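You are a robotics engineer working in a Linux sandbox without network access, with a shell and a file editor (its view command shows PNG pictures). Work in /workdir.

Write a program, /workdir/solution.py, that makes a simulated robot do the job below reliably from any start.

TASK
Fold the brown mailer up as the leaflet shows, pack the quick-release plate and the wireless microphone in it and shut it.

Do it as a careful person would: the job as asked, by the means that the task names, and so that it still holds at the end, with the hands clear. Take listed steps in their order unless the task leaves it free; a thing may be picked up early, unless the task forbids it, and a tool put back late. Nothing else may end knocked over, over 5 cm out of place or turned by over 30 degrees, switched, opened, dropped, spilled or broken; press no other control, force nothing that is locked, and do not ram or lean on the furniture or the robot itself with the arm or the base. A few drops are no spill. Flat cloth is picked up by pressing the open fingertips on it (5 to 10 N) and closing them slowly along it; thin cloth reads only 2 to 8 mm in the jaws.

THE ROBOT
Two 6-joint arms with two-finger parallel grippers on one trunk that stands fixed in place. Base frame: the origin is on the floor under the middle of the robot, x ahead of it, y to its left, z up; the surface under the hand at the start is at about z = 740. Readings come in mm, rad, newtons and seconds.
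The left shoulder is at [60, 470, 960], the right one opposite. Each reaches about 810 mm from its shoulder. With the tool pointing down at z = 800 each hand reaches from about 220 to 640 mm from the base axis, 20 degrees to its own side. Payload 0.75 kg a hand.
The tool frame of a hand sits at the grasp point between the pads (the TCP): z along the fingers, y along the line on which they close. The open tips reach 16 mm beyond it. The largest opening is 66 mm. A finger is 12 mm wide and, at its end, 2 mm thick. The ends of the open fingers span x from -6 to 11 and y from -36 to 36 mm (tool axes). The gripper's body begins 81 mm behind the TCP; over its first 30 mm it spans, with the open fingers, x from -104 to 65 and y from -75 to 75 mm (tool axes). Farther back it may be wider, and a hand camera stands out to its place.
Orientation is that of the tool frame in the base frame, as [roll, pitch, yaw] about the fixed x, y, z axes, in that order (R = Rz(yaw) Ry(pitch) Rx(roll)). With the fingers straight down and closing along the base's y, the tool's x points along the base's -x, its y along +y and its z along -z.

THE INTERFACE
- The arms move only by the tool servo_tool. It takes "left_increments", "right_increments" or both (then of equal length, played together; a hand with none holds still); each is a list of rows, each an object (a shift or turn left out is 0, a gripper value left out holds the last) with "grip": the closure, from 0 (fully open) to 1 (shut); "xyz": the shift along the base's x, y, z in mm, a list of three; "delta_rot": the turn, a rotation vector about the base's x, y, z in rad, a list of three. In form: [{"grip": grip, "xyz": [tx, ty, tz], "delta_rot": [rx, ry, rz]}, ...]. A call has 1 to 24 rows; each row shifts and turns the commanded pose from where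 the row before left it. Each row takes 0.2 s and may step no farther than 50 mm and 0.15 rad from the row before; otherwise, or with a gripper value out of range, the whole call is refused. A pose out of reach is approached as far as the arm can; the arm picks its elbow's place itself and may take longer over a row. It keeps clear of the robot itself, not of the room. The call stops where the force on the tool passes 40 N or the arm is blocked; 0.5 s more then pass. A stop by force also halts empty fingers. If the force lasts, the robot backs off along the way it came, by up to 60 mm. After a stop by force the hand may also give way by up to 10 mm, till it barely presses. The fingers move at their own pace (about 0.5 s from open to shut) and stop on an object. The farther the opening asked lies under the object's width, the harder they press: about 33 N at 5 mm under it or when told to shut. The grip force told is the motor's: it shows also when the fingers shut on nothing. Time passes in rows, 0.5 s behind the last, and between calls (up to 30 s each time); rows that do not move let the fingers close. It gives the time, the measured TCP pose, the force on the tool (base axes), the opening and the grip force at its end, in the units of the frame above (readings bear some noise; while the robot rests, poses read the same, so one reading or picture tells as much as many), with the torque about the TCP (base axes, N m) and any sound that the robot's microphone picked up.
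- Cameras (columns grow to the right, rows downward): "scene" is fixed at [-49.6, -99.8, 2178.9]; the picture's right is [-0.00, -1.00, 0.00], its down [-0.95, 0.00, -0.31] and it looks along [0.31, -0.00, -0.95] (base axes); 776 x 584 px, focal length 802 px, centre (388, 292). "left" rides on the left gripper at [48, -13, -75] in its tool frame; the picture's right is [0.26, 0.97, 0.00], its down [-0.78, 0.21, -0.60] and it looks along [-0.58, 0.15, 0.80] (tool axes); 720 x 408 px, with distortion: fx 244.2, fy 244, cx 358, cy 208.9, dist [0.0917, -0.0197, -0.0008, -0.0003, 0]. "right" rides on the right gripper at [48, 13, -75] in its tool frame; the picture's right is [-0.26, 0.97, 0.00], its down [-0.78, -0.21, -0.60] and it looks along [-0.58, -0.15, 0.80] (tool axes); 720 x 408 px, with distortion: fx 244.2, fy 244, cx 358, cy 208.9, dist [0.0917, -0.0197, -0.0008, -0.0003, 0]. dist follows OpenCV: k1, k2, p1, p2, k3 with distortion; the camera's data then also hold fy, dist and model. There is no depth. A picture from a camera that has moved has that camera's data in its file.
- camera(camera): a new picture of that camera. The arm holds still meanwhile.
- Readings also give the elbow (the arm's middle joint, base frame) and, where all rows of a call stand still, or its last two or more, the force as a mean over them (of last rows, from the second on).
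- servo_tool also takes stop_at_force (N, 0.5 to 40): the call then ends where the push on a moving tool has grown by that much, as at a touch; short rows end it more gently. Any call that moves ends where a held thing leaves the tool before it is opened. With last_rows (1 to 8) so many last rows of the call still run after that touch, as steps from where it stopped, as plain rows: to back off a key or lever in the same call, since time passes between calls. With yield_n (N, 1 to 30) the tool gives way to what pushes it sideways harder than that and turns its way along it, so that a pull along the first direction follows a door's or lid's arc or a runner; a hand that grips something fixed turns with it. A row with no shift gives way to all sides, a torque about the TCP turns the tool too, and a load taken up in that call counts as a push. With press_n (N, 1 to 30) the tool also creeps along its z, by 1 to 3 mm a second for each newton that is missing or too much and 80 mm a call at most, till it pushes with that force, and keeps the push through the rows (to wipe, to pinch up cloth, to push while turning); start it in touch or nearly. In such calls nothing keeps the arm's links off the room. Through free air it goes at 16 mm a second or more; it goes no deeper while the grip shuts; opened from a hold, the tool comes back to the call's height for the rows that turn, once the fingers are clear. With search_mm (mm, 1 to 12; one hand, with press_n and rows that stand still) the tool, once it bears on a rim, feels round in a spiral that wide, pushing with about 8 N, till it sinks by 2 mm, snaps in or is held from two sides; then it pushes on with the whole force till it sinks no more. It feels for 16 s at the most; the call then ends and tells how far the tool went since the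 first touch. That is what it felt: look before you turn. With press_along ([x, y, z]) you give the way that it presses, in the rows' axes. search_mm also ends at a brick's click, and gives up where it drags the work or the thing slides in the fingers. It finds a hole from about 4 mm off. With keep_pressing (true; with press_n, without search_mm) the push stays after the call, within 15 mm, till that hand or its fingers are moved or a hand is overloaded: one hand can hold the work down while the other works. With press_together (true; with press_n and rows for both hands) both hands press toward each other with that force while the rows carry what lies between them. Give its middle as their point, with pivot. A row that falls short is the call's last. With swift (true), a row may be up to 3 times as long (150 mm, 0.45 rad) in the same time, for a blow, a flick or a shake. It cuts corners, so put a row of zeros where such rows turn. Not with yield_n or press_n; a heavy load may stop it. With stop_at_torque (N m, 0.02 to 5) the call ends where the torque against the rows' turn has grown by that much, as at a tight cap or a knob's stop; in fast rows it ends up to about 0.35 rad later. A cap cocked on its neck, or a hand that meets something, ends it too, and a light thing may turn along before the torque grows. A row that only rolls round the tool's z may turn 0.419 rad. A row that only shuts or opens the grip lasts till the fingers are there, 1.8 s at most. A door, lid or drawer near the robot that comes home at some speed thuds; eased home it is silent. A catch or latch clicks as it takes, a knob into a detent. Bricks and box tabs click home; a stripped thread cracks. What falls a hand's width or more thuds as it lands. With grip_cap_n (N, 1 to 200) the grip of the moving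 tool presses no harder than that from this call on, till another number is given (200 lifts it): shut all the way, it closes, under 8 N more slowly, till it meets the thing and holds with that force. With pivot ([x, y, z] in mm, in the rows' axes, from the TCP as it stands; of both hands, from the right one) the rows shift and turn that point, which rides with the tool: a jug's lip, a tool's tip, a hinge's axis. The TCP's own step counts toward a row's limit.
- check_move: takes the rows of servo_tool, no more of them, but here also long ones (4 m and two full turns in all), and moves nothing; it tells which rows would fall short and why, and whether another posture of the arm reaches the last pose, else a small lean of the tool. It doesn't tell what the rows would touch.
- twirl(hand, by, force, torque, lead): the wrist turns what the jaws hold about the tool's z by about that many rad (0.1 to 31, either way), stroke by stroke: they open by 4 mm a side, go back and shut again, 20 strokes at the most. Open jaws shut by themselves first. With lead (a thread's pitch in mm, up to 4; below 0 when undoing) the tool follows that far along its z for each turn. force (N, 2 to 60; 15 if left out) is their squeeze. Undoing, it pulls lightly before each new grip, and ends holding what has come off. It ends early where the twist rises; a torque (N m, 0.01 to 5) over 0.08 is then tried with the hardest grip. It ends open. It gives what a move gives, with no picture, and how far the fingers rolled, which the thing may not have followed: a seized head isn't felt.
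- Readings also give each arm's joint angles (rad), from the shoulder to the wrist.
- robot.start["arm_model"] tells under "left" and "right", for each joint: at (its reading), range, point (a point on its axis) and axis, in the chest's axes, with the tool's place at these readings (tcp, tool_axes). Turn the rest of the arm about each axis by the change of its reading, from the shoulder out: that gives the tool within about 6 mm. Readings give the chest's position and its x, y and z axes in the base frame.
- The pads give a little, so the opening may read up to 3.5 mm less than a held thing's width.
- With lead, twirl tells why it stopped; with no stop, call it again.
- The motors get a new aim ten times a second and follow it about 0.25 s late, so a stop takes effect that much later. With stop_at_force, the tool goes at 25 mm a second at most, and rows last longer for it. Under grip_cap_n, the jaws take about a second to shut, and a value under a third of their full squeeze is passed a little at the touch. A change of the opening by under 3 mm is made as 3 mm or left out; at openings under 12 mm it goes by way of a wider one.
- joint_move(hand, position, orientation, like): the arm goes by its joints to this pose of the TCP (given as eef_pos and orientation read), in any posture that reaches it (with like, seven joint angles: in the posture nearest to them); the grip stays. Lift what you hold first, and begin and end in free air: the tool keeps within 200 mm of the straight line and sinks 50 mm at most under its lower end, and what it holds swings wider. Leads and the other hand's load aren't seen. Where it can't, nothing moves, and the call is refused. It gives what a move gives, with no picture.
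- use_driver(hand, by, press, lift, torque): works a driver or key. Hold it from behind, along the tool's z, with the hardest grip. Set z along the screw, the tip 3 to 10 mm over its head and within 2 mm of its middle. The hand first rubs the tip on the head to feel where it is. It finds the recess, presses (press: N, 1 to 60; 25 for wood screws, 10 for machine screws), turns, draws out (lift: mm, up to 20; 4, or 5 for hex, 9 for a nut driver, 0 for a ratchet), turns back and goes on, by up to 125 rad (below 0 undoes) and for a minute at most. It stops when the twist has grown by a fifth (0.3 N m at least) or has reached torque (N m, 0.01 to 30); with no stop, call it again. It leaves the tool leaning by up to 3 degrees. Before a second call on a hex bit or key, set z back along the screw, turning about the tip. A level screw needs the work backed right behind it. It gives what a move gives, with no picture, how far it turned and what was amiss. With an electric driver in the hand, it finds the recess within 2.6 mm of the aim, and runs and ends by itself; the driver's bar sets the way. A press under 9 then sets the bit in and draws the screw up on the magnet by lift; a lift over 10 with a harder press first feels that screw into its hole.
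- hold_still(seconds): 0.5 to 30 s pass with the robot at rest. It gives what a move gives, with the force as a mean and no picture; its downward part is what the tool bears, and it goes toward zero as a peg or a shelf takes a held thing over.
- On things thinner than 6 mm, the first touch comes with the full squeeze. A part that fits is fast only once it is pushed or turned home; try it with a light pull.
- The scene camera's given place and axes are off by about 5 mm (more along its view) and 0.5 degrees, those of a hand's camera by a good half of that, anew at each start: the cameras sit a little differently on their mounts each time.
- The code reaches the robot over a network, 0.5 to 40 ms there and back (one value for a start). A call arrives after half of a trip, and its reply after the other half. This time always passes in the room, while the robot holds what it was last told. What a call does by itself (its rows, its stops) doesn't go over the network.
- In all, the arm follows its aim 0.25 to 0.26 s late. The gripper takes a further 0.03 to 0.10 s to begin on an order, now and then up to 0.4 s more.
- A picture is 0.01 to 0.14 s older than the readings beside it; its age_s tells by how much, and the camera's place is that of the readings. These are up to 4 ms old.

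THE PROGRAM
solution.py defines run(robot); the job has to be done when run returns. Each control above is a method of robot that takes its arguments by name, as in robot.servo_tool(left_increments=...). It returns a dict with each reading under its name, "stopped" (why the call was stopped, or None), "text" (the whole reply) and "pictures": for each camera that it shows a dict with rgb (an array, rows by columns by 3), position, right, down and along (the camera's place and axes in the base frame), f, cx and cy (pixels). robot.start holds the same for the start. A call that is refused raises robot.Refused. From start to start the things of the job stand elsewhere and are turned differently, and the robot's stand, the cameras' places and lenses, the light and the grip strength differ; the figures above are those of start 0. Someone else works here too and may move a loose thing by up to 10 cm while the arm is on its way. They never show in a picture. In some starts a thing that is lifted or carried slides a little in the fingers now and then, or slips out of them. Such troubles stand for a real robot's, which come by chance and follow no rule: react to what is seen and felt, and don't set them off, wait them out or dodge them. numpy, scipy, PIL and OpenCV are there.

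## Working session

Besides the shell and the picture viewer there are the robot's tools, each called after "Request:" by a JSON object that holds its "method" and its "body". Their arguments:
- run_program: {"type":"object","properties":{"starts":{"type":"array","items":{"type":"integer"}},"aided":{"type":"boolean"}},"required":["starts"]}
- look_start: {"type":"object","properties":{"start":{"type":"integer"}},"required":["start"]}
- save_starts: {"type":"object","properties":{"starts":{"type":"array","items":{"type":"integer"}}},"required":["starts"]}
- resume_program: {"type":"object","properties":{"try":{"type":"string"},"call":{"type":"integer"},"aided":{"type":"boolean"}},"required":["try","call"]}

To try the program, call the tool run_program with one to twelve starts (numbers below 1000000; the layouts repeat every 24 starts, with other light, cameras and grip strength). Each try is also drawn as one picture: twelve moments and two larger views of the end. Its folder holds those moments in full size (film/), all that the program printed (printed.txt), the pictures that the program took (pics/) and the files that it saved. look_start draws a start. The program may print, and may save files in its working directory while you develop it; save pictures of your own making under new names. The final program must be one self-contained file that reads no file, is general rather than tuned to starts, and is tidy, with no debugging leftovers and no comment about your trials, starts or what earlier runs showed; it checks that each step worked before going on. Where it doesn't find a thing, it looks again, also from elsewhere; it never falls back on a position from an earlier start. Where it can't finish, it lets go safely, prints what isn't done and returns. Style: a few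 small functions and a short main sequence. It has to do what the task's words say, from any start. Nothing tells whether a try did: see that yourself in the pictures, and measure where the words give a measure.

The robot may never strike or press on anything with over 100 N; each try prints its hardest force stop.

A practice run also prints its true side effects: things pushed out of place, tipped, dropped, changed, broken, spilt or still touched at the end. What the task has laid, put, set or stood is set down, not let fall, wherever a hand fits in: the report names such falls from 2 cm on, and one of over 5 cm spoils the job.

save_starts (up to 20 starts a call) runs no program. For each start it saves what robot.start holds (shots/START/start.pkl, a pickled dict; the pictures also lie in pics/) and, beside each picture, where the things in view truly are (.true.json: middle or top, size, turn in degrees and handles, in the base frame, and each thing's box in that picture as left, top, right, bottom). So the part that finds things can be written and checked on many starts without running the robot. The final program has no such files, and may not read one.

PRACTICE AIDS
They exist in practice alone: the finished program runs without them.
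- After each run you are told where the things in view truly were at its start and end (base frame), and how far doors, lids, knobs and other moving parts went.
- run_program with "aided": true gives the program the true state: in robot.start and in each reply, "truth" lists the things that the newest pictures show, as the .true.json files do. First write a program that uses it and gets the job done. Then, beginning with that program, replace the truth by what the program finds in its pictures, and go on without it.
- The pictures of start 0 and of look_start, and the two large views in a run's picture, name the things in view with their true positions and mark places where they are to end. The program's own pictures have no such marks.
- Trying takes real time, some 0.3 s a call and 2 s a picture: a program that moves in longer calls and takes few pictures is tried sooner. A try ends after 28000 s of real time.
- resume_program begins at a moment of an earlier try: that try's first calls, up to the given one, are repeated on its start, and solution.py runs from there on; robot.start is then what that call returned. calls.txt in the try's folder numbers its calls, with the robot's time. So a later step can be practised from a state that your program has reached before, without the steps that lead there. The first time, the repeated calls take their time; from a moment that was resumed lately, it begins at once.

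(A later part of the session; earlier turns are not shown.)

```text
truly, parts that move: brown mailer left back ear turns from 90 (shut) to 0 (open) degrees: 0 at the start, -16.8 to 164.2 on the way, 82.9 at the end; brown mailer left lid wing turns from 90 (shut) to 0 (open) degrees: 0 at the start, 0 to 0.2 on the way, 0.2 at the end; brown mailer left wall top turns from 90 (shut) to 0 (open) degrees: 0 at the start, 0 to 10.4 on the way, 0.7 at the end; brown mailer left outer wall turns from 90 (shut) to 0 (open) degrees: 0 at the start, 0 to 2.1 on the way, 0.6 at the end; brown mailer left inner wall turns from 90 (shut) to 0 (open) degrees: 0 at the start, 0 to 52 on the way, 22.2 at the end; brown mailer lid turns from 90 (shut) to 0 (open) degrees: -0 at the start, -7.1 to 0.7 on the way, -7 at the end; brown mailer back wall turns from 90 (shut) to 0 (open) degrees: -0 at the start, -0.3 to 138.1 on the way, 64.1 at the end; brown mailer right front ear turns from 90 (shut) to 0 (open) degrees: -0 at the start, -16.5 to 172 on the way, 86.8 at the end
Stopped: the side does not lock. Not done: roll up and lock the right side; roll up and lock the left side; pack the quick-release plate; pack the microphone; fold the tuck flap; fold the lid's wings; lead the wings into the box; shut the lid.

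start 185: the program ran to its end; ended at 932 s after 552 calls; force stops 0; side effects: none; picture: runs/081_start185/film.png
truly, at the start (base frame, mm): brown mailer middle [365.0, -16.0, 741.0], turned -59.0 degrees; quick-release plate middle [634.0, 241.0, 748.0], turned -171.0 degrees; brown mailer inside top [368.0, -13.0, 743.0], turned -59.0 degrees; wireless microphone middle [284.0, -228.0, 749.0], turned -3.0 degrees; brown mailer right front ear middle [349.0, -168.0, 741.0], turned to -0.0 degrees (shut 90.0, open 0.0); brown mailer right wall top middle [450.0, -157.0, 741.0], turned to 0.0 degrees (shut 90.0, open 0.0); brown mailer right inner wall middle [468.0, -186.0, 741.0], turned to 0.0 degrees (shut 90.0, open 0.0); brown mailer right outer wall middle [432.0, -127.0, 741.0], turned to 0.0 degrees (shut 90.0, open 0.0); brown mailer right back ear middle [506.0, -73.0, 741.0], turned to 0.0 degrees (shut 90.0, open 0.0); brown mailer front wall middle [285.0, -63.0, 741.0], turned to 0.0 degrees (shut 90.0, open 0.0); brown mailer back wall middle [444.0, 33.0, 741.0], turned to -0.0 degrees (shut 90.0, open 0.0); brown mailer right lid wing middle [580.0, -14.0, 741.0], turned to 0.0 degrees (shut 90.0, open 0.0); brown mailer left front ear middle [223.0, 42.0, 741.0], turned to -0.0 degrees (shut 90.0, open 0.0); leaflet middle [750.0, -277.0, 873.0], turned -80.0 degrees; brown mailer lid middle [523.0, 80.0, 741.0], turned to -0.0 degrees (shut 90.0, open 0.0); brown mailer left outer wall middle [297.0, 96.0, 741.0], turned to 0.0 degrees (shut 90.0, open 0.0)
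truly, at the end (base frame, mm): brown mailer middle [361.0, 2.0, 741.0], turned -92.0 degrees; brown mailer left wall top middle [364.0, 97.0, 805.0], turned to 80.3 degrees (shut 90.0, open 0.0); brown mailer right wall top middle [359.0, -93.0, 805.0], turned to 80.9 degrees (shut 90.0, open 0.0); brown mailer left outer wall middle [364.0, 101.0, 773.0], turned to 89.6 degrees (shut 90.0, open 0.0); brown mailer right outer wall middle [359.0, -96.0, 773.0], turned to 89.6 degrees (shut 90.0, open 0.0); brown mailer left inner wall middle [364.0, 94.0, 775.0], turned to 99.0 degrees (shut 90.0, open 0.0); brown mailer right inner wall middle [359.0, -89.0, 775.0], turned to 98.4 degrees (shut 90.0, open 0.0); brown mailer left lid wing middle [365.0, 89.0, 779.0], turned to 89.1 degrees (shut 90.0, open 0.0); brown mailer right lid wing middle [360.0, -85.0, 779.0], turned to 89.1 degrees (shut 90.0, open 0.0); brown mailer lid middle [362.0, 2.0, 802.0], turned to 91.5 degrees (shut 90.0, open 0.0); brown mailer front wall middle [300.0, 4.0, 773.0], turned to 89.3 degrees (shut 90.0, open 0.0); brown mailer tuck flap middle [303.0, 4.0, 772.0], turned to 88.1 degrees (shut 90.0, open 0.0); brown mailer back wall middle [423.0, 1.0, 773.0], turned to 90.7 degrees (shut 90.0, open 0.0); leaflet middle [750.0, -277.0, 873.0], turned -80.0 degrees
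truly, parts that move: brown mailer right front ear turns from 90 (shut) to 0 (open) degrees: -0 at the start, -16.4 to 171.1 on the way, 89.5 at the end; brown mailer right wall top turns from 90 (shut) to 0 (open) degrees: 0 at the start, -0.1 to 99.4 on the way, 80.9 at the end; brown mailer right inner wall turns from 90 (shut) to 0 (open) degrees: 0 at the start, 0 to 110.2 on the way, 98.4 at the end; brown mailer right outer wall turns from 90 (shut) to 0 (open) degrees: 0 at the start, 0 to 94.7 on the way, 89.6 at the end; brown mailer right back ear turns from 90 (shut) to 0 (open) degrees: 0 at the start, -17.1 to 165.5 on the way, 89.6 at the end; brown mailer front wall turns from 90 (shut) to 0 (open) degrees: 0 at the start, -0.2 to 138.7 on the way, 89.3 at the end; brown mailer back wall turns from 90 (shut) to 0 (open) degrees: -0 at the start, -0.3 to 139.1 on the way, 90.7 at the end; brown mailer right lid wing turns from 90 (shut) to 0 (open) degrees: 0 at the start, 0 to 104.7 on the way, 89.1 at the end
The mailer is folded, packed and shut.

start 186: the program ran to its end; ended at 1180 s after 618 calls; force stops 0; side effects: none; picture: runs/081_start186/film.png
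truly, at the start (base frame, mm): brown mailer middle [362.0, -87.0, 741.0], turned -71.0 degrees; quick-release plate middle [555.0, 177.0, 748.0], turned -87.0 degrees; brown mailer inside top [366.0, -86.0, 743.0], turned -71.0 degrees; wireless microphone middle [568.0, -228.0, 749.0], turned 86.0 degrees; brown mailer left back ear middle [410.0, 58.0, 741.0], turned to 0.0 degrees (shut 90.0, open 0.0); brown mailer left inner wall middle [299.0, 102.0, 741.0], turned to 0.0 degrees (shut 90.0, open 0.0); brown mailer left wall top middle [309.0, 69.0, 741.0], turned to 0.0 degrees (shut 90.0, open 0.0); brown mailer left outer wall middle [321.0, 36.0, 741.0], turned to 0.0 degrees (shut 90.0, open 0.0); brown mailer left lid wing middle [503.0, 77.0, 741.0], turned to 0.0 degrees (shut 90.0, open 0.0); brown mailer left front ear middle [236.0, 0.0, 741.0], turned to -0.0 degrees (shut 90.0, open 0.0); brown mailer back wall middle [450.0, -57.0, 741.0], turned to -0.0 degrees (shut 90.0, open 0.0); brown mailer right outer wall middle [403.0, -210.0, 741.0], turned to 0.0 degrees (shut 90.0, open 0.0); brown mailer right front ear middle [314.0, -232.0, 741.0], turned to -0.0 degrees (shut 90.0, open 0.0); brown mailer right wall top middle [415.0, -243.0, 741.0], turned to 0.0 degrees (shut 90.0, open 0.0); brown mailer lid middle [537.0, -28.0, 741.0], turned to -0.0 degrees (shut 90.0, open 0.0); brown mailer right inner wall middle [426.0, -276.0, 741.0], turned to 0.0 degrees (shut 90.0, open 0.0)
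truly, at the end (base frame, mm): brown mailer middle [407.0, 39.0, 741.0], turned -92.0 degrees; quick-release plate middle [392.0, 429.0, 748.0], turned 147.0 degrees; brown mailer inside top [411.0, 39.0, 743.0], turned -92.0 degrees; wireless microphone middle [394.0, -427.0, 749.0], turned -148.0 degrees; brown mailer left wall top middle [412.0, 177.0, 794.0], turned to 34.1 degrees (shut 90.0, open 0.0); brown mailer left inner wall middle [411.0, 149.0, 809.0], turned to 72.5 degrees (shut 90.0, open 0.0); brown mailer left outer wall middle [412.0, 157.0, 766.0], turned to 51.5 degrees (shut 90.0, open 0.0); brown mailer left front ear middle [376.0, 137.0, 773.0], turned to 86.9 degrees (shut 90.0, open 0.0); brown mailer left lid wing middle [477.0, 147.0, 865.0], turned to 0.2 degrees (shut 90.0, open 0.0); brown mailer left back ear middle [446.0, 135.0, 773.0], turned to 85.6 degrees (shut 90.0, open 0.0); brown mailer right lid wing middle [468.0, -73.0, 865.0], turned to 0.5 degrees (shut 90.0, open 0.0); brown mailer right wall top middle [404.0, -56.0, 805.0], turned to 77.1 degrees (shut 90.0, open 0.0); brown mailer right front ear middle [369.0, -54.0, 773.0], turned to 89.5 degrees (shut 90.0, open 0.0); brown mailer right outer wall middle [404.0, -59.0, 773.0], turned to 89.7 degrees (shut 90.0, open 0.0); brown mailer right inner wall middle [404.0, -52.0, 775.0], turned to 102.0 degrees (shut 90.0, open 0.0); brown mailer front wall middle [345.0, 42.0, 773.0], turned to 88.1 degrees (shut 90.0, open 0.0)
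truly, parts that move: brown mailer left back ear turns from 90 (shut) to 0 (open) degrees: 0 at the start, -17 to 167.6 on the way, 85.6 at the end; brown mailer left inner wall turns from 90 (shut) to 0 (open) degrees: 0 at the start, 0 to 135 on the way, 72.5 at the end; brown mailer left wall top turns from 90 (shut) to 0 (open) degrees: 0 at the start, 0 to 60.7 on the way, 34.1 at the end; brown mailer left outer wall turns from 90 (shut) to 0 (open) degrees: 0 at the start, -0.2 to 90.6 on the way, 51.5 at the end; brown mailer left lid wing turns from 90 (shut) to 0 (open) degrees: 0 at the start, 0 to 0.3 on the way, 0.2 at the end; brown mailer left front ear turns from 90 (shut) to 0 (open) degrees: -0 at the start, -16.3 to 170.8 on the way, 86.9 at the end; brown mailer back wall turns from 90 (shut) to 0 (open) degrees: -0 at the start, -0 to 138.8 on the way, 88.2 at the end; brown mailer right outer wall turns from 90 (shut) to 0 (open) degrees: 0 at the start, 0 to 95 on the way, 89.7 at the end
Stopped: the side does not lock. Not done: roll up and lock the left side; pack the quick-release plate; pack the microphone; fold the tuck flap; fold the lid's wings; lead the wings into the box; shut the lid.

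start 187: the program ran to its end; ended at 985 s after 596 calls; force stops 0; side effects: none; picture: runs/081_start187/film.png
truly, at the start (base frame, mm): brown mailer middle [411.0, -49.0, 741.0], turned 138.0 degrees; quick-release plate middle [476.0, 329.0, 748.0], turned 112.0 degrees; brown mailer inside top [409.0, -52.0, 743.0], turned 138.0 degrees; wireless microphone middle [407.0, -409.0, 749.0], turned 137.0 degrees; brown mailer left lid wing middle [368.0, -260.0, 741.0], turned to 0.0 degrees (shut 90.0, open 0.0); brown mailer left back ear middle [440.0, -199.0, 741.0], turned to 0.0 degrees (shut 90.0, open 0.0); brown mailer lid middle [287.0, -185.0, 741.0], turned to -0.0 degrees (shut 90.0, open 0.0); brown mailer back wall middle [349.0, -118.0, 741.0], turned to -0.0 degrees (shut 90.0, open 0.0); brown mailer left outer wall middle [507.0, -137.0, 741.0], turned to 0.0 degrees (shut 90.0, open 0.0); brown mailer left wall top middle [533.0, -160.0, 741.0], turned to 0.0 degrees (shut 90.0, open 0.0); brown mailer left inner wall middle [559.0, -183.0, 741.0], turned to 0.0 degrees (shut 90.0, open 0.0); brown mailer tuck flap middle [228.0, -250.0, 741.0], turned to -0.0 degrees (shut 90.0, open 0.0); brown mailer right front ear middle [383.0, 101.0, 741.0], turned to -0.0 degrees (shut 90.0, open 0.0); brown mailer right wall top middle [290.0, 62.0, 741.0], turned to 0.0 degrees (shut 90.0, open 0.0); brown mailer right inner wall middle [264.0, 85.0, 741.0], turned to 0.0 degrees (shut 90.0, open 0.0); brown mailer right outer wall middle [315.0, 39.0, 741.0], turned to 0.0 degrees (shut 90.0, open 0.0)
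truly, at the end (base frame, mm): brown mailer left wall top middle [358.0, 95.0, 805.0], turned to 80.7 degrees (shut 90.0, open 0.0); brown mailer right wall top middle [378.0, -94.0, 805.0], turned to 79.4 degrees (shut 90.0, open 0.0); brown mailer left outer wall middle [358.0, 99.0, 773.0], turned to 89.6 degrees (shut 90.0, open 0.0); brown mailer right outer wall middle [379.0, -97.0, 773.0], turned to 89.7 degrees (shut 90.0, open 0.0); brown mailer left inner wall middle [358.0, 92.0, 775.0], turned to 98.6 degrees (shut 90.0, open 0.0); brown mailer left lid wing middle [359.0, 88.0, 779.0], turned to 89.1 degrees (shut 90.0, open 0.0); brown mailer right inner wall middle [378.0, -90.0, 775.0], turned to 99.8 degrees (shut 90.0, open 0.0); brown mailer lid middle [369.0, 1.0, 802.0], turned to 91.5 degrees (shut 90.0, open 0.0); brown mailer front wall middle [306.0, -6.0, 773.0], turned to 89.2 degrees (shut 90.0, open 0.0); brown mailer tuck flap middle [310.0, -5.0, 772.0], turned to 88.1 degrees (shut 90.0, open 0.0); brown mailer back wall middle [429.0, 7.0, 773.0], turned to 90.7 degrees (shut 90.0, open 0.0); leaflet middle [764.0, -386.0, 873.0], turned -89.0 degrees
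truly, parts that move: brown mailer left lid wing turns from 90 (shut) to 0 (open) degrees: 0 at the start, 0 to 102.8 on the way, 89.1 at the end; brown mailer left back ear turns from 90 (shut) to 0 (open) degrees: 0 at the start, -17 to 165.8 on the way, 89.5 at the end; brown mailer lid turns from 90 (shut) to 0 (open) degrees: -0 at the start, -1.1 to 91.5 on the way, 91.5 at the end; brown mailer back wall turns from 90 (shut) to 0 (open) degrees: -0 at the start, -0.2 to 138.9 on the way, 90.7 at the end; brown mailer left outer wall turns from 90 (shut) to 0 (open) degrees: 0 at the start, -0.3 to 90.4 on the way, 89.6 at the end; brown mailer left wall top turns from 90 (shut) to 0 (open) degrees: 0 at the start, 0 to 98.2 on the way, 80.7 at the end; brown mailer left inner wall turns from 90 (shut) to 0 (open) degrees: 0 at the start, 0 to 108.5 on the way, 98.6 at the end; brown mailer tuck flap turns from 90 (shut) to 0 (open) degrees: -0 at the start, -0 to 115.9 on the way, 88.1 at the end
The mailer is folded, packed and shut.

start 188: the program ran to its end; ended at 988 s after 590 calls; force stops 0; side effects: none; picture: runs/081_start188/film.png
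truly, at the start (base frame, mm): brown mailer middle [373.0, -49.0, 741.0], turned 161.0 degrees; quick-release plate middle [310.0, 247.0, 748.0], turned -78.0 degrees; brown mailer inside top [371.0, -53.0, 743.0], turned 161.0 degrees; wireless microphone middle [484.0, -358.0, 749.0], turned 75.0 degrees; brown mailer left lid wing middle [417.0, -260.0, 741.0], turned to 0.0 degrees (shut 90.0, open 0.0); brown mailer right front ear middle [287.0, 77.0, 741.0], turned to -0.0 degrees (shut 90.0, open 0.0); brown mailer left back ear middle [459.0, -176.0, 741.0], turned to 0.0 degrees (shut 90.0, open 0.0); brown mailer front wall middle [403.0, 39.0, 741.0], turned to 0.0 degrees (shut 90.0, open 0.0); brown mailer tuck flap middle [284.0, -307.0, 741.0], turned to -0.0 degrees (shut 90.0, open 0.0); brown mailer lid middle [313.0, -224.0, 741.0], turned to -0.0 degrees (shut 90.0, open 0.0); brown mailer right outer wall middle [250.0, -7.0, 741.0], turned to 0.0 degrees (shut 90.0, open 0.0); brown mailer right wall top middle [217.0, 4.0, 741.0], turned to 0.0 degrees (shut 90.0, open 0.0); leaflet middle [707.0, -413.0, 873.0], turned -88.0 degrees; brown mailer back wall middle [342.0, -137.0, 741.0], turned to -0.0 degrees (shut 90.0, open 0.0); brown mailer right inner wall middle [184.0, 15.0, 741.0], turned to 0.0 degrees (shut 90.0, open 0.0); brown mailer left outer wall middle [496.0, -91.0, 741.0], turned to 0.0 degrees (shut 90.0, open 0.0)
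truly, at the end (base frame, mm): brown mailer right wall top middle [362.0, -96.0, 805.0], turned to 79.6 degrees (shut 90.0, open 0.0); brown mailer left wall top middle [353.0, 94.0, 805.0], turned to 80.2 degrees (shut 90.0, open 0.0); brown mailer right outer wall middle [362.0, -99.0, 773.0], turned to 89.6 degrees (shut 90.0, open 0.0); brown mailer left outer wall middle [353.0, 97.0, 773.0], turned to 89.6 degrees (shut 90.0, open 0.0); brown mailer right inner wall middle [362.0, -92.0, 775.0], turned to 99.6 degrees (shut 90.0, open 0.0); brown mailer left inner wall middle [354.0, 90.0, 775.0], turned to 99.1 degrees (shut 90.0, open 0.0); brown mailer right lid wing middle [363.0, -88.0, 779.0], turned to 89.1 degrees (shut 90.0, open 0.0); brown mailer left lid wing middle [354.0, 86.0, 779.0], turned to 89.1 degrees (shut 90.0, open 0.0); brown mailer lid middle [359.0, -1.0, 802.0], turned to 91.5 degrees (shut 90.0, open 0.0); brown mailer front wall middle [296.0, -4.0, 773.0], turned to 89.3 degrees (shut 90.0, open 0.0); brown mailer tuck flap middle [299.0, -4.0, 772.0], turned to 88.1 degrees (shut 90.0, open 0.0); brown mailer back wall middle [419.0, 2.0, 773.0], turned to 90.7 degrees (shut 90.0, open 0.0); leaflet middle [707.0, -413.0, 873.0], turned -88.0 degrees
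truly, parts that move: brown mailer left lid wing turns from 90 (shut) to 0 (open) degrees: 0 at the start, -0.6 to 102.3 on the way, 89.1 at the end; brown mailer right front ear turns from 90 (shut) to 0 (open) degrees: -0 at the start, -17.1 to 168.6 on the way, 89.6 at the end; brown mailer left back ear turns from 90 (shut) to 0 (open) degrees: 0 at the start, -17 to 165.4 on the way, 89.6 at the end; brown mailer front wall turns from 90 (shut) to 0 (open) degrees: 0 at the start, 0 to 139.4 on the way, 89.3 at the end; brown mailer tuck flap turns from 90 (shut) to 0 (open) degrees: -0 at the start, -0 to 119.3 on the way, 88.1 at the end; brown mailer lid turns from 90 (shut) to 0 (open) degrees: -0 at the start, -1.8 to 91.5 on the way, 91.5 at the end; brown mailer right outer wall turns from 90 (shut) to 0 (open) degrees: 0 at the start, -0.4 to 91.6 on the way, 89.6 at the end; brown mailer right wall top turns from 90 (shut) to 0 (open) degrees: 0 at the start, 0 to 98.6 on the way, 79.6 at the end
The mailer is folded, packed and shut.

start 189: the program ran to its end; ended at 882 s after 533 calls; force stops 0; side effects: none; picture: runs/081_start189/film.png
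truly, at the start (base frame, mm): brown mailer middle [321.0, -18.0, 741.0], turned -61.0 degrees; quick-release plate middle [570.0, 232.0, 748.0], turned 66.0 degrees; brown mailer inside top [324.0, -16.0, 743.0], turned -61.0 degrees; wireless microphone middle [286.0, -317.0, 749.0], turned -12.0 degrees; brown mailer right inner wall middle [416.0, -192.0, 741.0], turned to 0.0 degrees (shut 90.0, open 0.0); brown mailer right wall top middle [400.0, -162.0, 741.0], turned to 0.0 degrees (shut 90.0, open 0.0); brown mailer right outer wall middle [383.0, -132.0, 741.0], turned to 0.0 degrees (shut 90.0, open 0.0); brown mailer right front ear middle [299.0, -169.0, 741.0], turned to -0.0 degrees (shut 90.0, open 0.0); brown mailer right back ear middle [460.0, -81.0, 741.0], turned to 0.0 degrees (shut 90.0, open 0.0); brown mailer right lid wing middle [536.0, -26.0, 741.0], turned to 0.0 degrees (shut 90.0, open 0.0); brown mailer front wall middle [239.0, -62.0, 741.0], turned to 0.0 degrees (shut 90.0, open 0.0); brown mailer back wall middle [403.0, 27.0, 741.0], turned to -0.0 degrees (shut 90.0, open 0.0); leaflet middle [679.0, -386.0, 873.0], turned -103.0 degrees; folded teal t-shirt middle [328.0, 1009.0, 771.0], turned -89.0 degrees; brown mailer lid middle [483.0, 71.0, 741.0], turned to -0.0 degrees (shut 90.0, open 0.0); folded teal t-shirt middle [320.0, 1013.0, 750.0], turned -91.0 degrees
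truly, at the end (base frame, mm): brown mailer right wall top middle [367.0, -97.0, 805.0], turned to 80.2 degrees (shut 90.0, open 0.0); brown mailer left wall top middle [364.0, 93.0, 805.0], turned to 79.9 degrees (shut 90.0, open 0.0); brown mailer right outer wall middle [367.0, -100.0, 773.0], turned to 89.6 degrees (shut 90.0, open 0.0); brown mailer left outer wall middle [364.0, 97.0, 773.0], turned to 89.6 degrees (shut 90.0, open 0.0); brown mailer right inner wall middle [367.0, -93.0, 775.0], turned to 99.1 degrees (shut 90.0, open 0.0); brown mailer left inner wall middle [364.0, 90.0, 775.0], turned to 99.3 degrees (shut 90.0, open 0.0); brown mailer left lid wing middle [365.0, 86.0, 779.0], turned to 89.1 degrees (shut 90.0, open 0.0); leaflet middle [679.0, -386.0, 873.0], turned -103.0 degrees; brown mailer lid middle [366.0, -2.0, 802.0], turned to 91.1 degrees (shut 90.0, open 0.0); brown mailer front wall middle [304.0, -2.0, 773.0], turned to 89.2 degrees (shut 90.0, open 0.0); brown mailer tuck flap middle [307.0, -2.0, 772.0], turned to 88.4 degrees (shut 90.0, open 0.0); brown mailer back wall middle [426.0, -1.0, 773.0], turned to 91.1 degrees (shut 90.0, open 0.0)
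truly, parts that move: brown mailer right inner wall turns from 90 (shut) to 0 (open) degrees: 0 at the start, 0 to 110.9 on the way, 99.1 at the end; brown mailer right wall top turns from 90 (shut) to 0 (open) degrees: 0 at the start, 0 to 98.8 on the way, 80.2 at the end; brown mailer right outer wall turns from 90 (shut) to 0 (open) degrees: 0 at the start, -0.1 to 92.2 on the way, 89.6 at the end; brown mailer right front ear turns from 90 (shut) to 0 (open) degrees: -0 at the start, -17 to 169.9 on the way, 89.5 at the end; brown mailer right back ear turns from 90 (shut) to 0 (open) degrees: 0 at the start, -17.1 to 164.8 on the way, 89.6 at the end; brown mailer right lid wing turns from 90 (shut) to 0 (open) degrees: 0 at the start, 0 to 106.6 on the way, 89.1 at the end; brown mailer front wall turns from 90 (shut) to 0 (open) degrees: 0 at the start, -0.6 to 139.5 on the way, 89.2 at the end; brown mailer back wall turns from 90 (shut) to 0 (open) degrees: -0 at the start, -0.3 to 138.6 on the way, 91.1 at the end
The mailer is folded, packed and shut.

start 190: the program ran to its end; ended at 1036 s after 634 calls; force stops 0; side effects: none; picture: runs/081_start190/film.png
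truly, at the start (base frame, mm): brown mailer middle [367.0, -24.0, 741.0], turned -161.0 degrees; quick-release plate middle [423.0, 269.0, 748.0], turned -108.0 degrees; brown mailer inside top [368.0, -28.0, 743.0], turned -161.0 degrees; wireless microphone middle [400.0, -438.0, 749.0], turned -165.0 degrees; brown mailer front wall middle [336.0, 63.0, 741.0], turned to 0.0 degrees (shut 90.0, open 0.0); brown mailer right front ear middle [221.0, 22.0, 741.0], turned to -0.0 degrees (shut 90.0, open 0.0); brown mailer right back ear middle [281.0, -151.0, 741.0], turned to 0.0 degrees (shut 90.0, open 0.0); brown mailer right lid wing middle [323.0, -236.0, 741.0], turned to 0.0 degrees (shut 90.0, open 0.0); brown mailer right outer wall middle [244.0, -67.0, 741.0], turned to 0.0 degrees (shut 90.0, open 0.0); brown mailer back wall middle [397.0, -112.0, 741.0], turned to -0.0 degrees (shut 90.0, open 0.0); brown mailer lid middle [427.0, -199.0, 741.0], turned to -0.0 degrees (shut 90.0, open 0.0); brown mailer right wall top middle [211.0, -78.0, 741.0], turned to 0.0 degrees (shut 90.0, open 0.0); brown mailer left front ear middle [452.0, 102.0, 741.0], turned to -0.0 degrees (shut 90.0, open 0.0); brown mailer right inner wall middle [178.0, -90.0, 741.0], turned to 0.0 degrees (shut 90.0, open 0.0); brown mailer tuck flap middle [456.0, -281.0, 741.0], turned to -0.0 degrees (shut 90.0, open 0.0); brown mailer left outer wall middle [489.0, 18.0, 741.0], turned to 0.0 degrees (shut 90.0, open 0.0)
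truly, at the end (base frame, mm): brown mailer left wall top middle [359.0, 97.0, 805.0], turned to 79.4 degrees (shut 90.0, open 0.0); brown mailer right wall top middle [363.0, -93.0, 805.0], turned to 80.1 degrees (shut 90.0, open 0.0); brown mailer left outer wall middle [359.0, 100.0, 773.0], turned to 89.7 degrees (shut 90.0, open 0.0); brown mailer right outer wall middle [363.0, -97.0, 773.0], turned to 89.6 degrees (shut 90.0, open 0.0); brown mailer left inner wall middle [359.0, 93.0, 775.0], turned to 99.9 degrees (shut 90.0, open 0.0); brown mailer left lid wing middle [360.0, 89.0, 779.0], turned to 89.1 degrees (shut 90.0, open 0.0); brown mailer right inner wall middle [363.0, -89.0, 775.0], turned to 99.1 degrees (shut 90.0, open 0.0); brown mailer right lid wing middle [364.0, -85.0, 779.0], turned to 89.1 degrees (shut 90.0, open 0.0); brown mailer lid middle [362.0, 2.0, 802.0], turned to 91.2 degrees (shut 90.0, open 0.0); brown mailer front wall middle [299.0, 1.0, 773.0], turned to 89.2 degrees (shut 90.0, open 0.0); brown mailer back wall middle [422.0, 3.0, 773.0], turned to 91.0 degrees (shut 90.0, open 0.0); leaflet middle [715.0, -410.0, 873.0], turned -88.0 degrees
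truly, parts that move: brown mailer front wall turns from 90 (shut) to 0 (open) degrees: 0 at the start, -0.1 to 139.7 on the way, 89.2 at the end; brown mailer right front ear turns from 90 (shut) to 0 (open) degrees: -0 at the start, -17 to 171.7 on the way, 89.5 at the end; brown mailer right back ear turns from 90 (shut) to 0 (open) degrees: 0 at the start, -17.1 to 164.8 on the way, 89.6 at the end; brown mailer right lid wing turns from 90 (shut) to 0 (open) degrees: 0 at the start, 0 to 103.8 on the way, 89.1 at the end; brown mailer right outer wall turns from 90 (shut) to 0 (open) degrees: 0 at the start, -0.1 to 94.2 on the way, 89.6 at the end; brown mailer back wall turns from 90 (shut) to 0 (open) degrees: -0 at the start, -0.3 to 138.7 on the way, 91 at the end; brown mailer lid turns from 90 (shut) to 0 (open) degrees: -0 at the start, -0.8 to 91.3 on the way, 91.2 at the end; brown mailer right wall top turns from 90 (shut) to 0 (open) degrees: 0 at the start, 0 to 98.2 on the way, 80.1 at the end
Backing off: the item is not in the fingers
The mailer is folded, packed and shut.

start 191: the program ran to its end; ended at 985 s after 592 calls; force stops 0; side effects: none; picture: runs/081_start191/film.png
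truly, at the start (base frame, mm): brown mailer middle [345.0, -53.0, 741.0], turned -77.0 degrees; quick-release plate middle [568.0, 166.0, 748.0], turned 88.0 degrees; brown mailer inside top [349.0, -52.0, 743.0], turned -77.0 degrees; wireless microphone middle [495.0, -396.0, 749.0], turned 46.0 degrees; brown mailer right inner wall middle [390.0, -247.0, 741.0], turned to 0.0 degrees (shut 90.0, open 0.0); brown mailer right wall top middle [382.0, -213.0, 741.0], turned to 0.0 degrees (shut 90.0, open 0.0); brown mailer right outer wall middle [374.0, -180.0, 741.0], turned to 0.0 degrees (shut 90.0, open 0.0); brown mailer right front ear middle [283.0, -193.0, 741.0], turned to -0.0 degrees (shut 90.0, open 0.0); brown mailer right back ear middle [462.0, -151.0, 741.0], turned to 0.0 degrees (shut 90.0, open 0.0); brown mailer right lid wing middle [550.0, -118.0, 741.0], turned to 0.0 degrees (shut 90.0, open 0.0); brown mailer front wall middle [254.0, -74.0, 741.0], turned to 0.0 degrees (shut 90.0, open 0.0); brown mailer back wall middle [435.0, -32.0, 741.0], turned to -0.0 degrees (shut 90.0, open 0.0); leaflet middle [739.0, -340.0, 873.0], turned -81.0 degrees; brown mailer lid middle [524.0, -11.0, 741.0], turned to -0.0 degrees (shut 90.0, open 0.0); folded teal t-shirt middle [329.0, 1009.0, 771.0], turned -89.0 degrees; folded teal t-shirt middle [320.0, 1012.0, 750.0], turned -91.0 degrees
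truly, at the end (base frame, mm): brown mailer right wall top middle [362.0, -103.0, 805.0], turned to 79.8 degrees (shut 90.0, open 0.0); brown mailer right outer wall middle [362.0, -106.0, 773.0], turned to 89.6 degrees (shut 90.0, open 0.0); brown mailer right inner wall middle [362.0, -99.0, 775.0], turned to 99.5 degrees (shut 90.0, open 0.0); brown mailer left wall top middle [359.0, 88.0, 805.0], turned to 80.8 degrees (shut 90.0, open 0.0); brown mailer left outer wall middle [359.0, 91.0, 773.0], turned to 89.6 degrees (shut 90.0, open 0.0); brown mailer left inner wall middle [359.0, 84.0, 775.0], turned to 98.5 degrees (shut 90.0, open 0.0); brown mailer left lid wing middle [360.0, 80.0, 779.0], turned to 89.1 degrees (shut 90.0, open 0.0); brown mailer lid middle [361.0, -7.0, 802.0], turned to 91.5 degrees (shut 90.0, open 0.0); brown mailer front wall middle [299.0, -9.0, 773.0], turned to 89.3 degrees (shut 90.0, open 0.0); brown mailer back wall middle [422.0, -6.0, 773.0], turned to 90.7 degrees (shut 90.0, open 0.0); leaflet middle [739.0, -340.0, 873.0], turned -81.0 degrees
truly, parts that move: brown mailer right inner wall turns from 90 (shut) to 0 (open) degrees: 0 at the start, -0.1 to 109.1 on the way, 99.5 at the end; brown mailer right wall top turns from 90 (shut) to 0 (open) degrees: 0 at the start, 0 to 98.7 on the way, 79.8 at the end; brown mailer right outer wall turns from 90 (shut) to 0 (open) degrees: 0 at the start, -0.1 to 93.1 on the way, 89.6 at the end; brown mailer right front ear turns from 90 (shut) to 0 (open) degrees: -0 at the start, -16.8 to 170 on the way, 89.6 at the end; brown mailer right back ear turns from 90 (shut) to 0 (open) degrees: 0 at the start, -16.9 to 165.5 on the way, 89.6 at the end; brown mailer right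 lid wing turns from 90 (shut) to 0 (open) degrees: 0 at the start, 0 to 105.1 on the way, 89.1 at the end; brown mailer front wall turns from 90 (shut) to 0 (open) degrees: 0 at the start, -0.6 to 139.1 on the way, 89.3 at the end; brown mailer back wall turns from 90 (shut) to 0 (open) degrees: -0 at the start, -0.2 to 139.3 on the way, 90.7 at the end
Backing off: the quick-release plate is not where it should be
The mailer is folded, packed and shut.

start 192: the program ran to its end; ended at 1017 s after 634 calls; force stops 0; side effects: none; picture: runs/081_start192/film.png
truly, at the start (base frame, mm): brown mailer middle [332.0, -108.0, 741.0], turned -110.0 degrees; quick-release plate middle [480.0, 315.0, 748.0], turned 138.0 degrees; brown mailer inside top [336.0, -109.0, 743.0], turned -110.0 degrees; wireless microphone middle [400.0, -347.0, 749.0], turned 119.0 degrees; brown mailer right back ear middle [376.0, -254.0, 741.0], turned to 0.0 degrees (shut 90.0, open 0.0); brown mailer right outer wall middle [287.0, -230.0, 741.0], turned to 0.0 degrees (shut 90.0, open 0.0); brown mailer right wall top middle [275.0, -262.0, 741.0], turned to 0.0 degrees (shut 90.0, open 0.0); brown mailer back wall middle [420.0, -140.0, 741.0], turned to -0.0 degrees (shut 90.0, open 0.0); brown mailer right inner wall middle [263.0, -295.0, 741.0], turned to 0.0 degrees (shut 90.0, open 0.0); brown mailer right lid wing middle [468.0, -276.0, 741.0], turned to 0.0 degrees (shut 90.0, open 0.0); brown mailer right front ear middle [204.0, -191.0, 741.0], turned to -0.0 degrees (shut 90.0, open 0.0); brown mailer lid middle [505.0, -172.0, 741.0], turned to -0.0 degrees (shut 90.0, open 0.0); brown mailer front wall middle [245.0, -76.0, 741.0],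 turned to 0.0 degrees (shut 90.0, open 0.0); brown mailer left front ear middle [289.0, 39.0, 741.0], turned to -0.0 degrees (shut 90.0, open 0.0); brown mailer left wall top middle [390.0, 47.0, 741.0], turned to 0.0 degrees (shut 90.0, open 0.0); brown mailer left outer wall middle [378.0, 14.0, 741.0], turned to 0.0 degrees (shut 90.0, open 0.0)
truly, at the end (base frame, mm): brown mailer middle [360.0, -5.0, 741.0], turned -89.0 degrees; brown mailer right wall top middle [361.0, -100.0, 805.0], turned to 81.5 degrees (shut 90.0, open 0.0); brown mailer right outer wall middle [361.0, -104.0, 773.0], turned to 89.6 degrees (shut 90.0, open 0.0); brown mailer left wall top middle [359.0, 90.0, 805.0], turned to 79.8 degrees (shut 90.0, open 0.0); brown mailer right inner wall middle [361.0, -97.0, 774.0], turned to 97.8 degrees (shut 90.0, open 0.0); brown mailer right lid wing middle [362.0, -93.0, 779.0], turned to 89.1 degrees (shut 90.0, open 0.0); brown mailer left outer wall middle [359.0, 93.0, 773.0], turned to 89.6 degrees (shut 90.0, open 0.0); brown mailer left inner wall middle [359.0, 86.0, 775.0], turned to 99.4 degrees (shut 90.0, open 0.0); brown mailer left lid wing middle [359.0, 82.0, 779.0], turned to 89.1 degrees (shut 90.0, open 0.0); brown mailer lid middle [361.0, -5.0, 802.0], turned to 91.5 degrees (shut 90.0, open 0.0); brown mailer front wall middle [298.0, -6.0, 773.0], turned to 89.3 degrees (shut 90.0, open 0.0); brown mailer tuck flap middle [301.0, -6.0, 772.0], turned to 88.1 degrees (shut 90.0, open 0.0); brown mailer back wall middle [421.0, -4.0, 773.0], turned to 90.7 degrees (shut 90.0, open 0.0); leaflet middle [728.0, -425.0, 873.0], turned -100.0 degrees
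truly, parts that move: brown mailer right back ear turns from 90 (shut) to 0 (open) degrees: 0 at the start, -16.9 to 162.8 on the way, 89.5 at the end; brown mailer right outer wall turns from 90 (shut) to 0 (open) degrees: 0 at the start, -0.2 to 93.8 on the way, 89.6 at the end; brown mailer right wall top turns from 90 (shut) to 0 (open) degrees: 0 at the start, 0 to 99 on the way, 81.5 at the end; brown mailer back wall turns from 90 (shut) to 0 (open) degrees: -0 at the start, -0.3 to 139.1 on the way, 90.7 at the end; brown mailer right inner wall turns from 90 (shut) to 0 (open) degrees: 0 at the start, -0.1 to 107.2 on the way, 97.8 at the end; brown mailer right lid wing turns from 90 (shut) to 0 (open) degrees: 0 at the start, 0 to 101.6 on the way, 89.1 at the end; brown mailer right front ear turns from 90 (shut) to 0 (open) degrees: -0 at the start, -16.4 to 168.7 on the way, 89.5 at the end; brown mailer lid turns from 90 (shut) to 0 (open) degrees: -0 at the start, -1 to 91.5 on the way, 91.5 at the end
Backing off: the quick-release plate is not where it should be
The mailer is folded, packed and shut.

start 193: the program ran to its end; ended at 931 s after 550 calls; force stops 0; side effects: none; picture: runs/081_start193/film.png
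truly, at the start (base frame, mm): brown mailer middle [294.0, -19.0, 741.0], turned -104.0 degrees; quick-release plate middle [388.0, 267.0, 748.0], turned -168.0 degrees; brown mailer inside top [298.0, -20.0, 743.0], turned -104.0 degrees; wireless microphone middle [448.0, -438.0, 749.0], turned 165.0 degrees; brown mailer right back ear middle [354.0, -160.0, 741.0], turned to 0.0 degrees (shut 90.0, open 0.0); brown mailer right lid wing middle [448.0, -171.0, 741.0], turned to 0.0 degrees (shut 90.0, open 0.0); brown mailer right wall top middle [255.0, -180.0, 741.0], turned to 0.0 degrees (shut 90.0, open 0.0); brown mailer right outer wall middle [264.0, -146.0, 741.0], turned to 0.0 degrees (shut 90.0, open 0.0); brown mailer right inner wall middle [247.0, -213.0, 741.0], turned to 0.0 degrees (shut 90.0, open 0.0); brown mailer left outer wall middle [325.0, 107.0, 741.0], turned to 0.0 degrees (shut 90.0, open 0.0); brown mailer left wall top middle [333.0, 141.0, 741.0], turned to 0.0 degrees (shut 90.0, open 0.0); brown mailer left inner wall middle [341.0, 174.0, 741.0], turned to 0.0 degrees (shut 90.0, open 0.0); brown mailer back wall middle [385.0, -41.0, 741.0], turned to -0.0 degrees (shut 90.0, open 0.0); brown mailer left front ear middle [234.0, 121.0, 741.0], turned to -0.0 degrees (shut 90.0, open 0.0); brown mailer left back ear middle [412.0, 78.0, 741.0], turned to 0.0 degrees (shut 90.0, open 0.0); brown mailer lid middle [473.0, -63.0, 741.0], turned to -0.0 degrees (shut 90.0, open 0.0)
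truly, at the end (base frame, mm): brown mailer left wall top middle [359.0, 99.0, 805.0], turned to 79.6 degrees (shut 90.0, open 0.0); brown mailer right wall top middle [346.0, -91.0, 805.0], turned to 80.1 degrees (shut 90.0, open 0.0); brown mailer left outer wall middle [359.0, 102.0, 773.0], turned to 89.7 degrees (shut 90.0, open 0.0); brown mailer left inner wall middle [359.0, 95.0, 775.0], turned to 99.6 degrees (shut 90.0, open 0.0); brown mailer right outer wall middle [346.0, -95.0, 773.0], turned to 89.6 degrees (shut 90.0, open 0.0); brown mailer left lid wing middle [359.0, 91.0, 779.0], turned to 89.1 degrees (shut 90.0, open 0.0); brown mailer right inner wall middle [346.0, -87.0, 775.0], turned to 99.1 degrees (shut 90.0, open 0.0); brown mailer right lid wing middle [347.0, -83.0, 779.0], turned to 89.1 degrees (shut 90.0, open 0.0); leaflet middle [635.0, -442.0, 873.0], turned -87.0 degrees; brown mailer lid middle [353.0, 4.0, 802.0], turned to 91.0 degrees (shut 90.0, open 0.0); brown mailer front wall middle [291.0, 8.0, 773.0], turned to 89.2 degrees (shut 90.0, open 0.0); brown mailer back wall middle [413.0, 0.0, 773.0], turned to 91.2 degrees (shut 90.0, open 0.0)
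truly, parts that move: brown mailer right back ear turns from 90 (shut) to 0 (open) degrees: 0 at the start, -16.7 to 162.7 on the way, 89.6 at the end; brown mailer right lid wing turns from 90 (shut) to 0 (open) degrees: 0 at the start, -0.4 to 109.1 on the way, 89.1 at the end; brown mailer right wall top turns from 90 (shut) to 0 (open) degrees: 0 at the start, -0.2 to 99.1 on the way, 80.1 at the end; brown mailer right outer wall turns from 90 (shut) to 0 (open) degrees: 0 at the start, 0 to 94.6 on the way, 89.6 at the end; brown mailer right inner wall turns from 90 (shut) to 0 (open) degrees: 0 at the start, 0 to 109.6 on the way, 99.1 at the end; brown mailer left outer wall turns from 90 (shut) to 0 (open) degrees: 0 at the start, -0.2 to 90.4 on the way, 89.7 at the end; brown mailer left wall top turns from 90 (shut) to 0 (open) degrees: 0 at the start, 0 to 98.7 on the way, 79.6 at the end; brown mailer left inner wall turns from 90 (shut) to 0 (open) degrees: 0 at the start, 0 to 109.4 on the way, 99.6 at the end
The mailer is folded, packed and shut.
```

```bash
cd /workdir; ls runs/081_start186 runs/081_start186/film runs/081_start184/film; sed -n '330,345p' runs/081_start186/calls.txt; ls runs/081_start186/pics | grep png | sort -n | tail -75 | tr '\n' ' '
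```

```text
runs/081_start184/film:
00_0s.png
01_49s.png
02_109s.png
03_169s.png
04_239s.png
05_336s.png
06_468s.png
07_550s.png
08_649s.png
09_738s.png
10_945s.png
11_1062s.png

runs/081_start186:
calls.txt
film
film.png
pics
printed.txt
solution.py

runs/081_start186/film:
00_0s.png
01_47s.png
02_122s.png
03_185s.png
04_264s.png
05_371s.png
06_530s.png
07_621s.png
08_729s.png
09_893s.png
10_1076s.png
11_1180s.png
330 526.3 s camera
331 528.1 s joint_move
332 528.1 s camera
333 530.1 s joint_move
334 530.2 s camera
335 533.9 s joint_move
336 534.8 s joint_move
337 536.0 s servo_tool
338 537.7 s servo_tool
339 539.0 s servo_tool
340 540.6 s servo_tool
341 542.9 s servo_tool
342 546.1 s servo_tool
343 547.8 s servo_tool
344 549.6 s joint_move
345 549.6 s camera
271_left.png 273_left.png 276_right.png 278_right.png 280_scene.png 291_left.png 293_left.png 296_right.png 298_right.png 300_scene.png 313_left.png 315_left.png 318_right.png 320_right.png 322_scene.png 340_left.png 342_left.png 346_right.png 348_right.png 350_scene.png 368_left.png 370_left.png 373_right.png 375_right.png 377_scene.png 388_left.png 390_left.png 393_right.png 395_right.png 398_scene.png 433_left.png 435_left.png 438_right.png 440_right.png 442_scene.png 458_left.png 460_left.png 463_right.png 465_right.png 468_scene.png 484_left.png 486_left.png 489_right.png 491_right.png 493_scene.png 523_left.png 525_left.png 528_right.png 530_right.png 532_scene.png 553_left.png 555_left.png 558_right.png 560_right.png 562_scene.png 579_left.png 581_left.png 585_right.png 587_right.png 589_scene.png 606_left.png 608_left.png 611_right.png 613_right.png 615_scene.png 632_left.png 634_left.png 637_right.png 639_right.png 641_scene.png 658_left.png 660_left.png 663_right.png 665_right.png 667_scene.png 
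```

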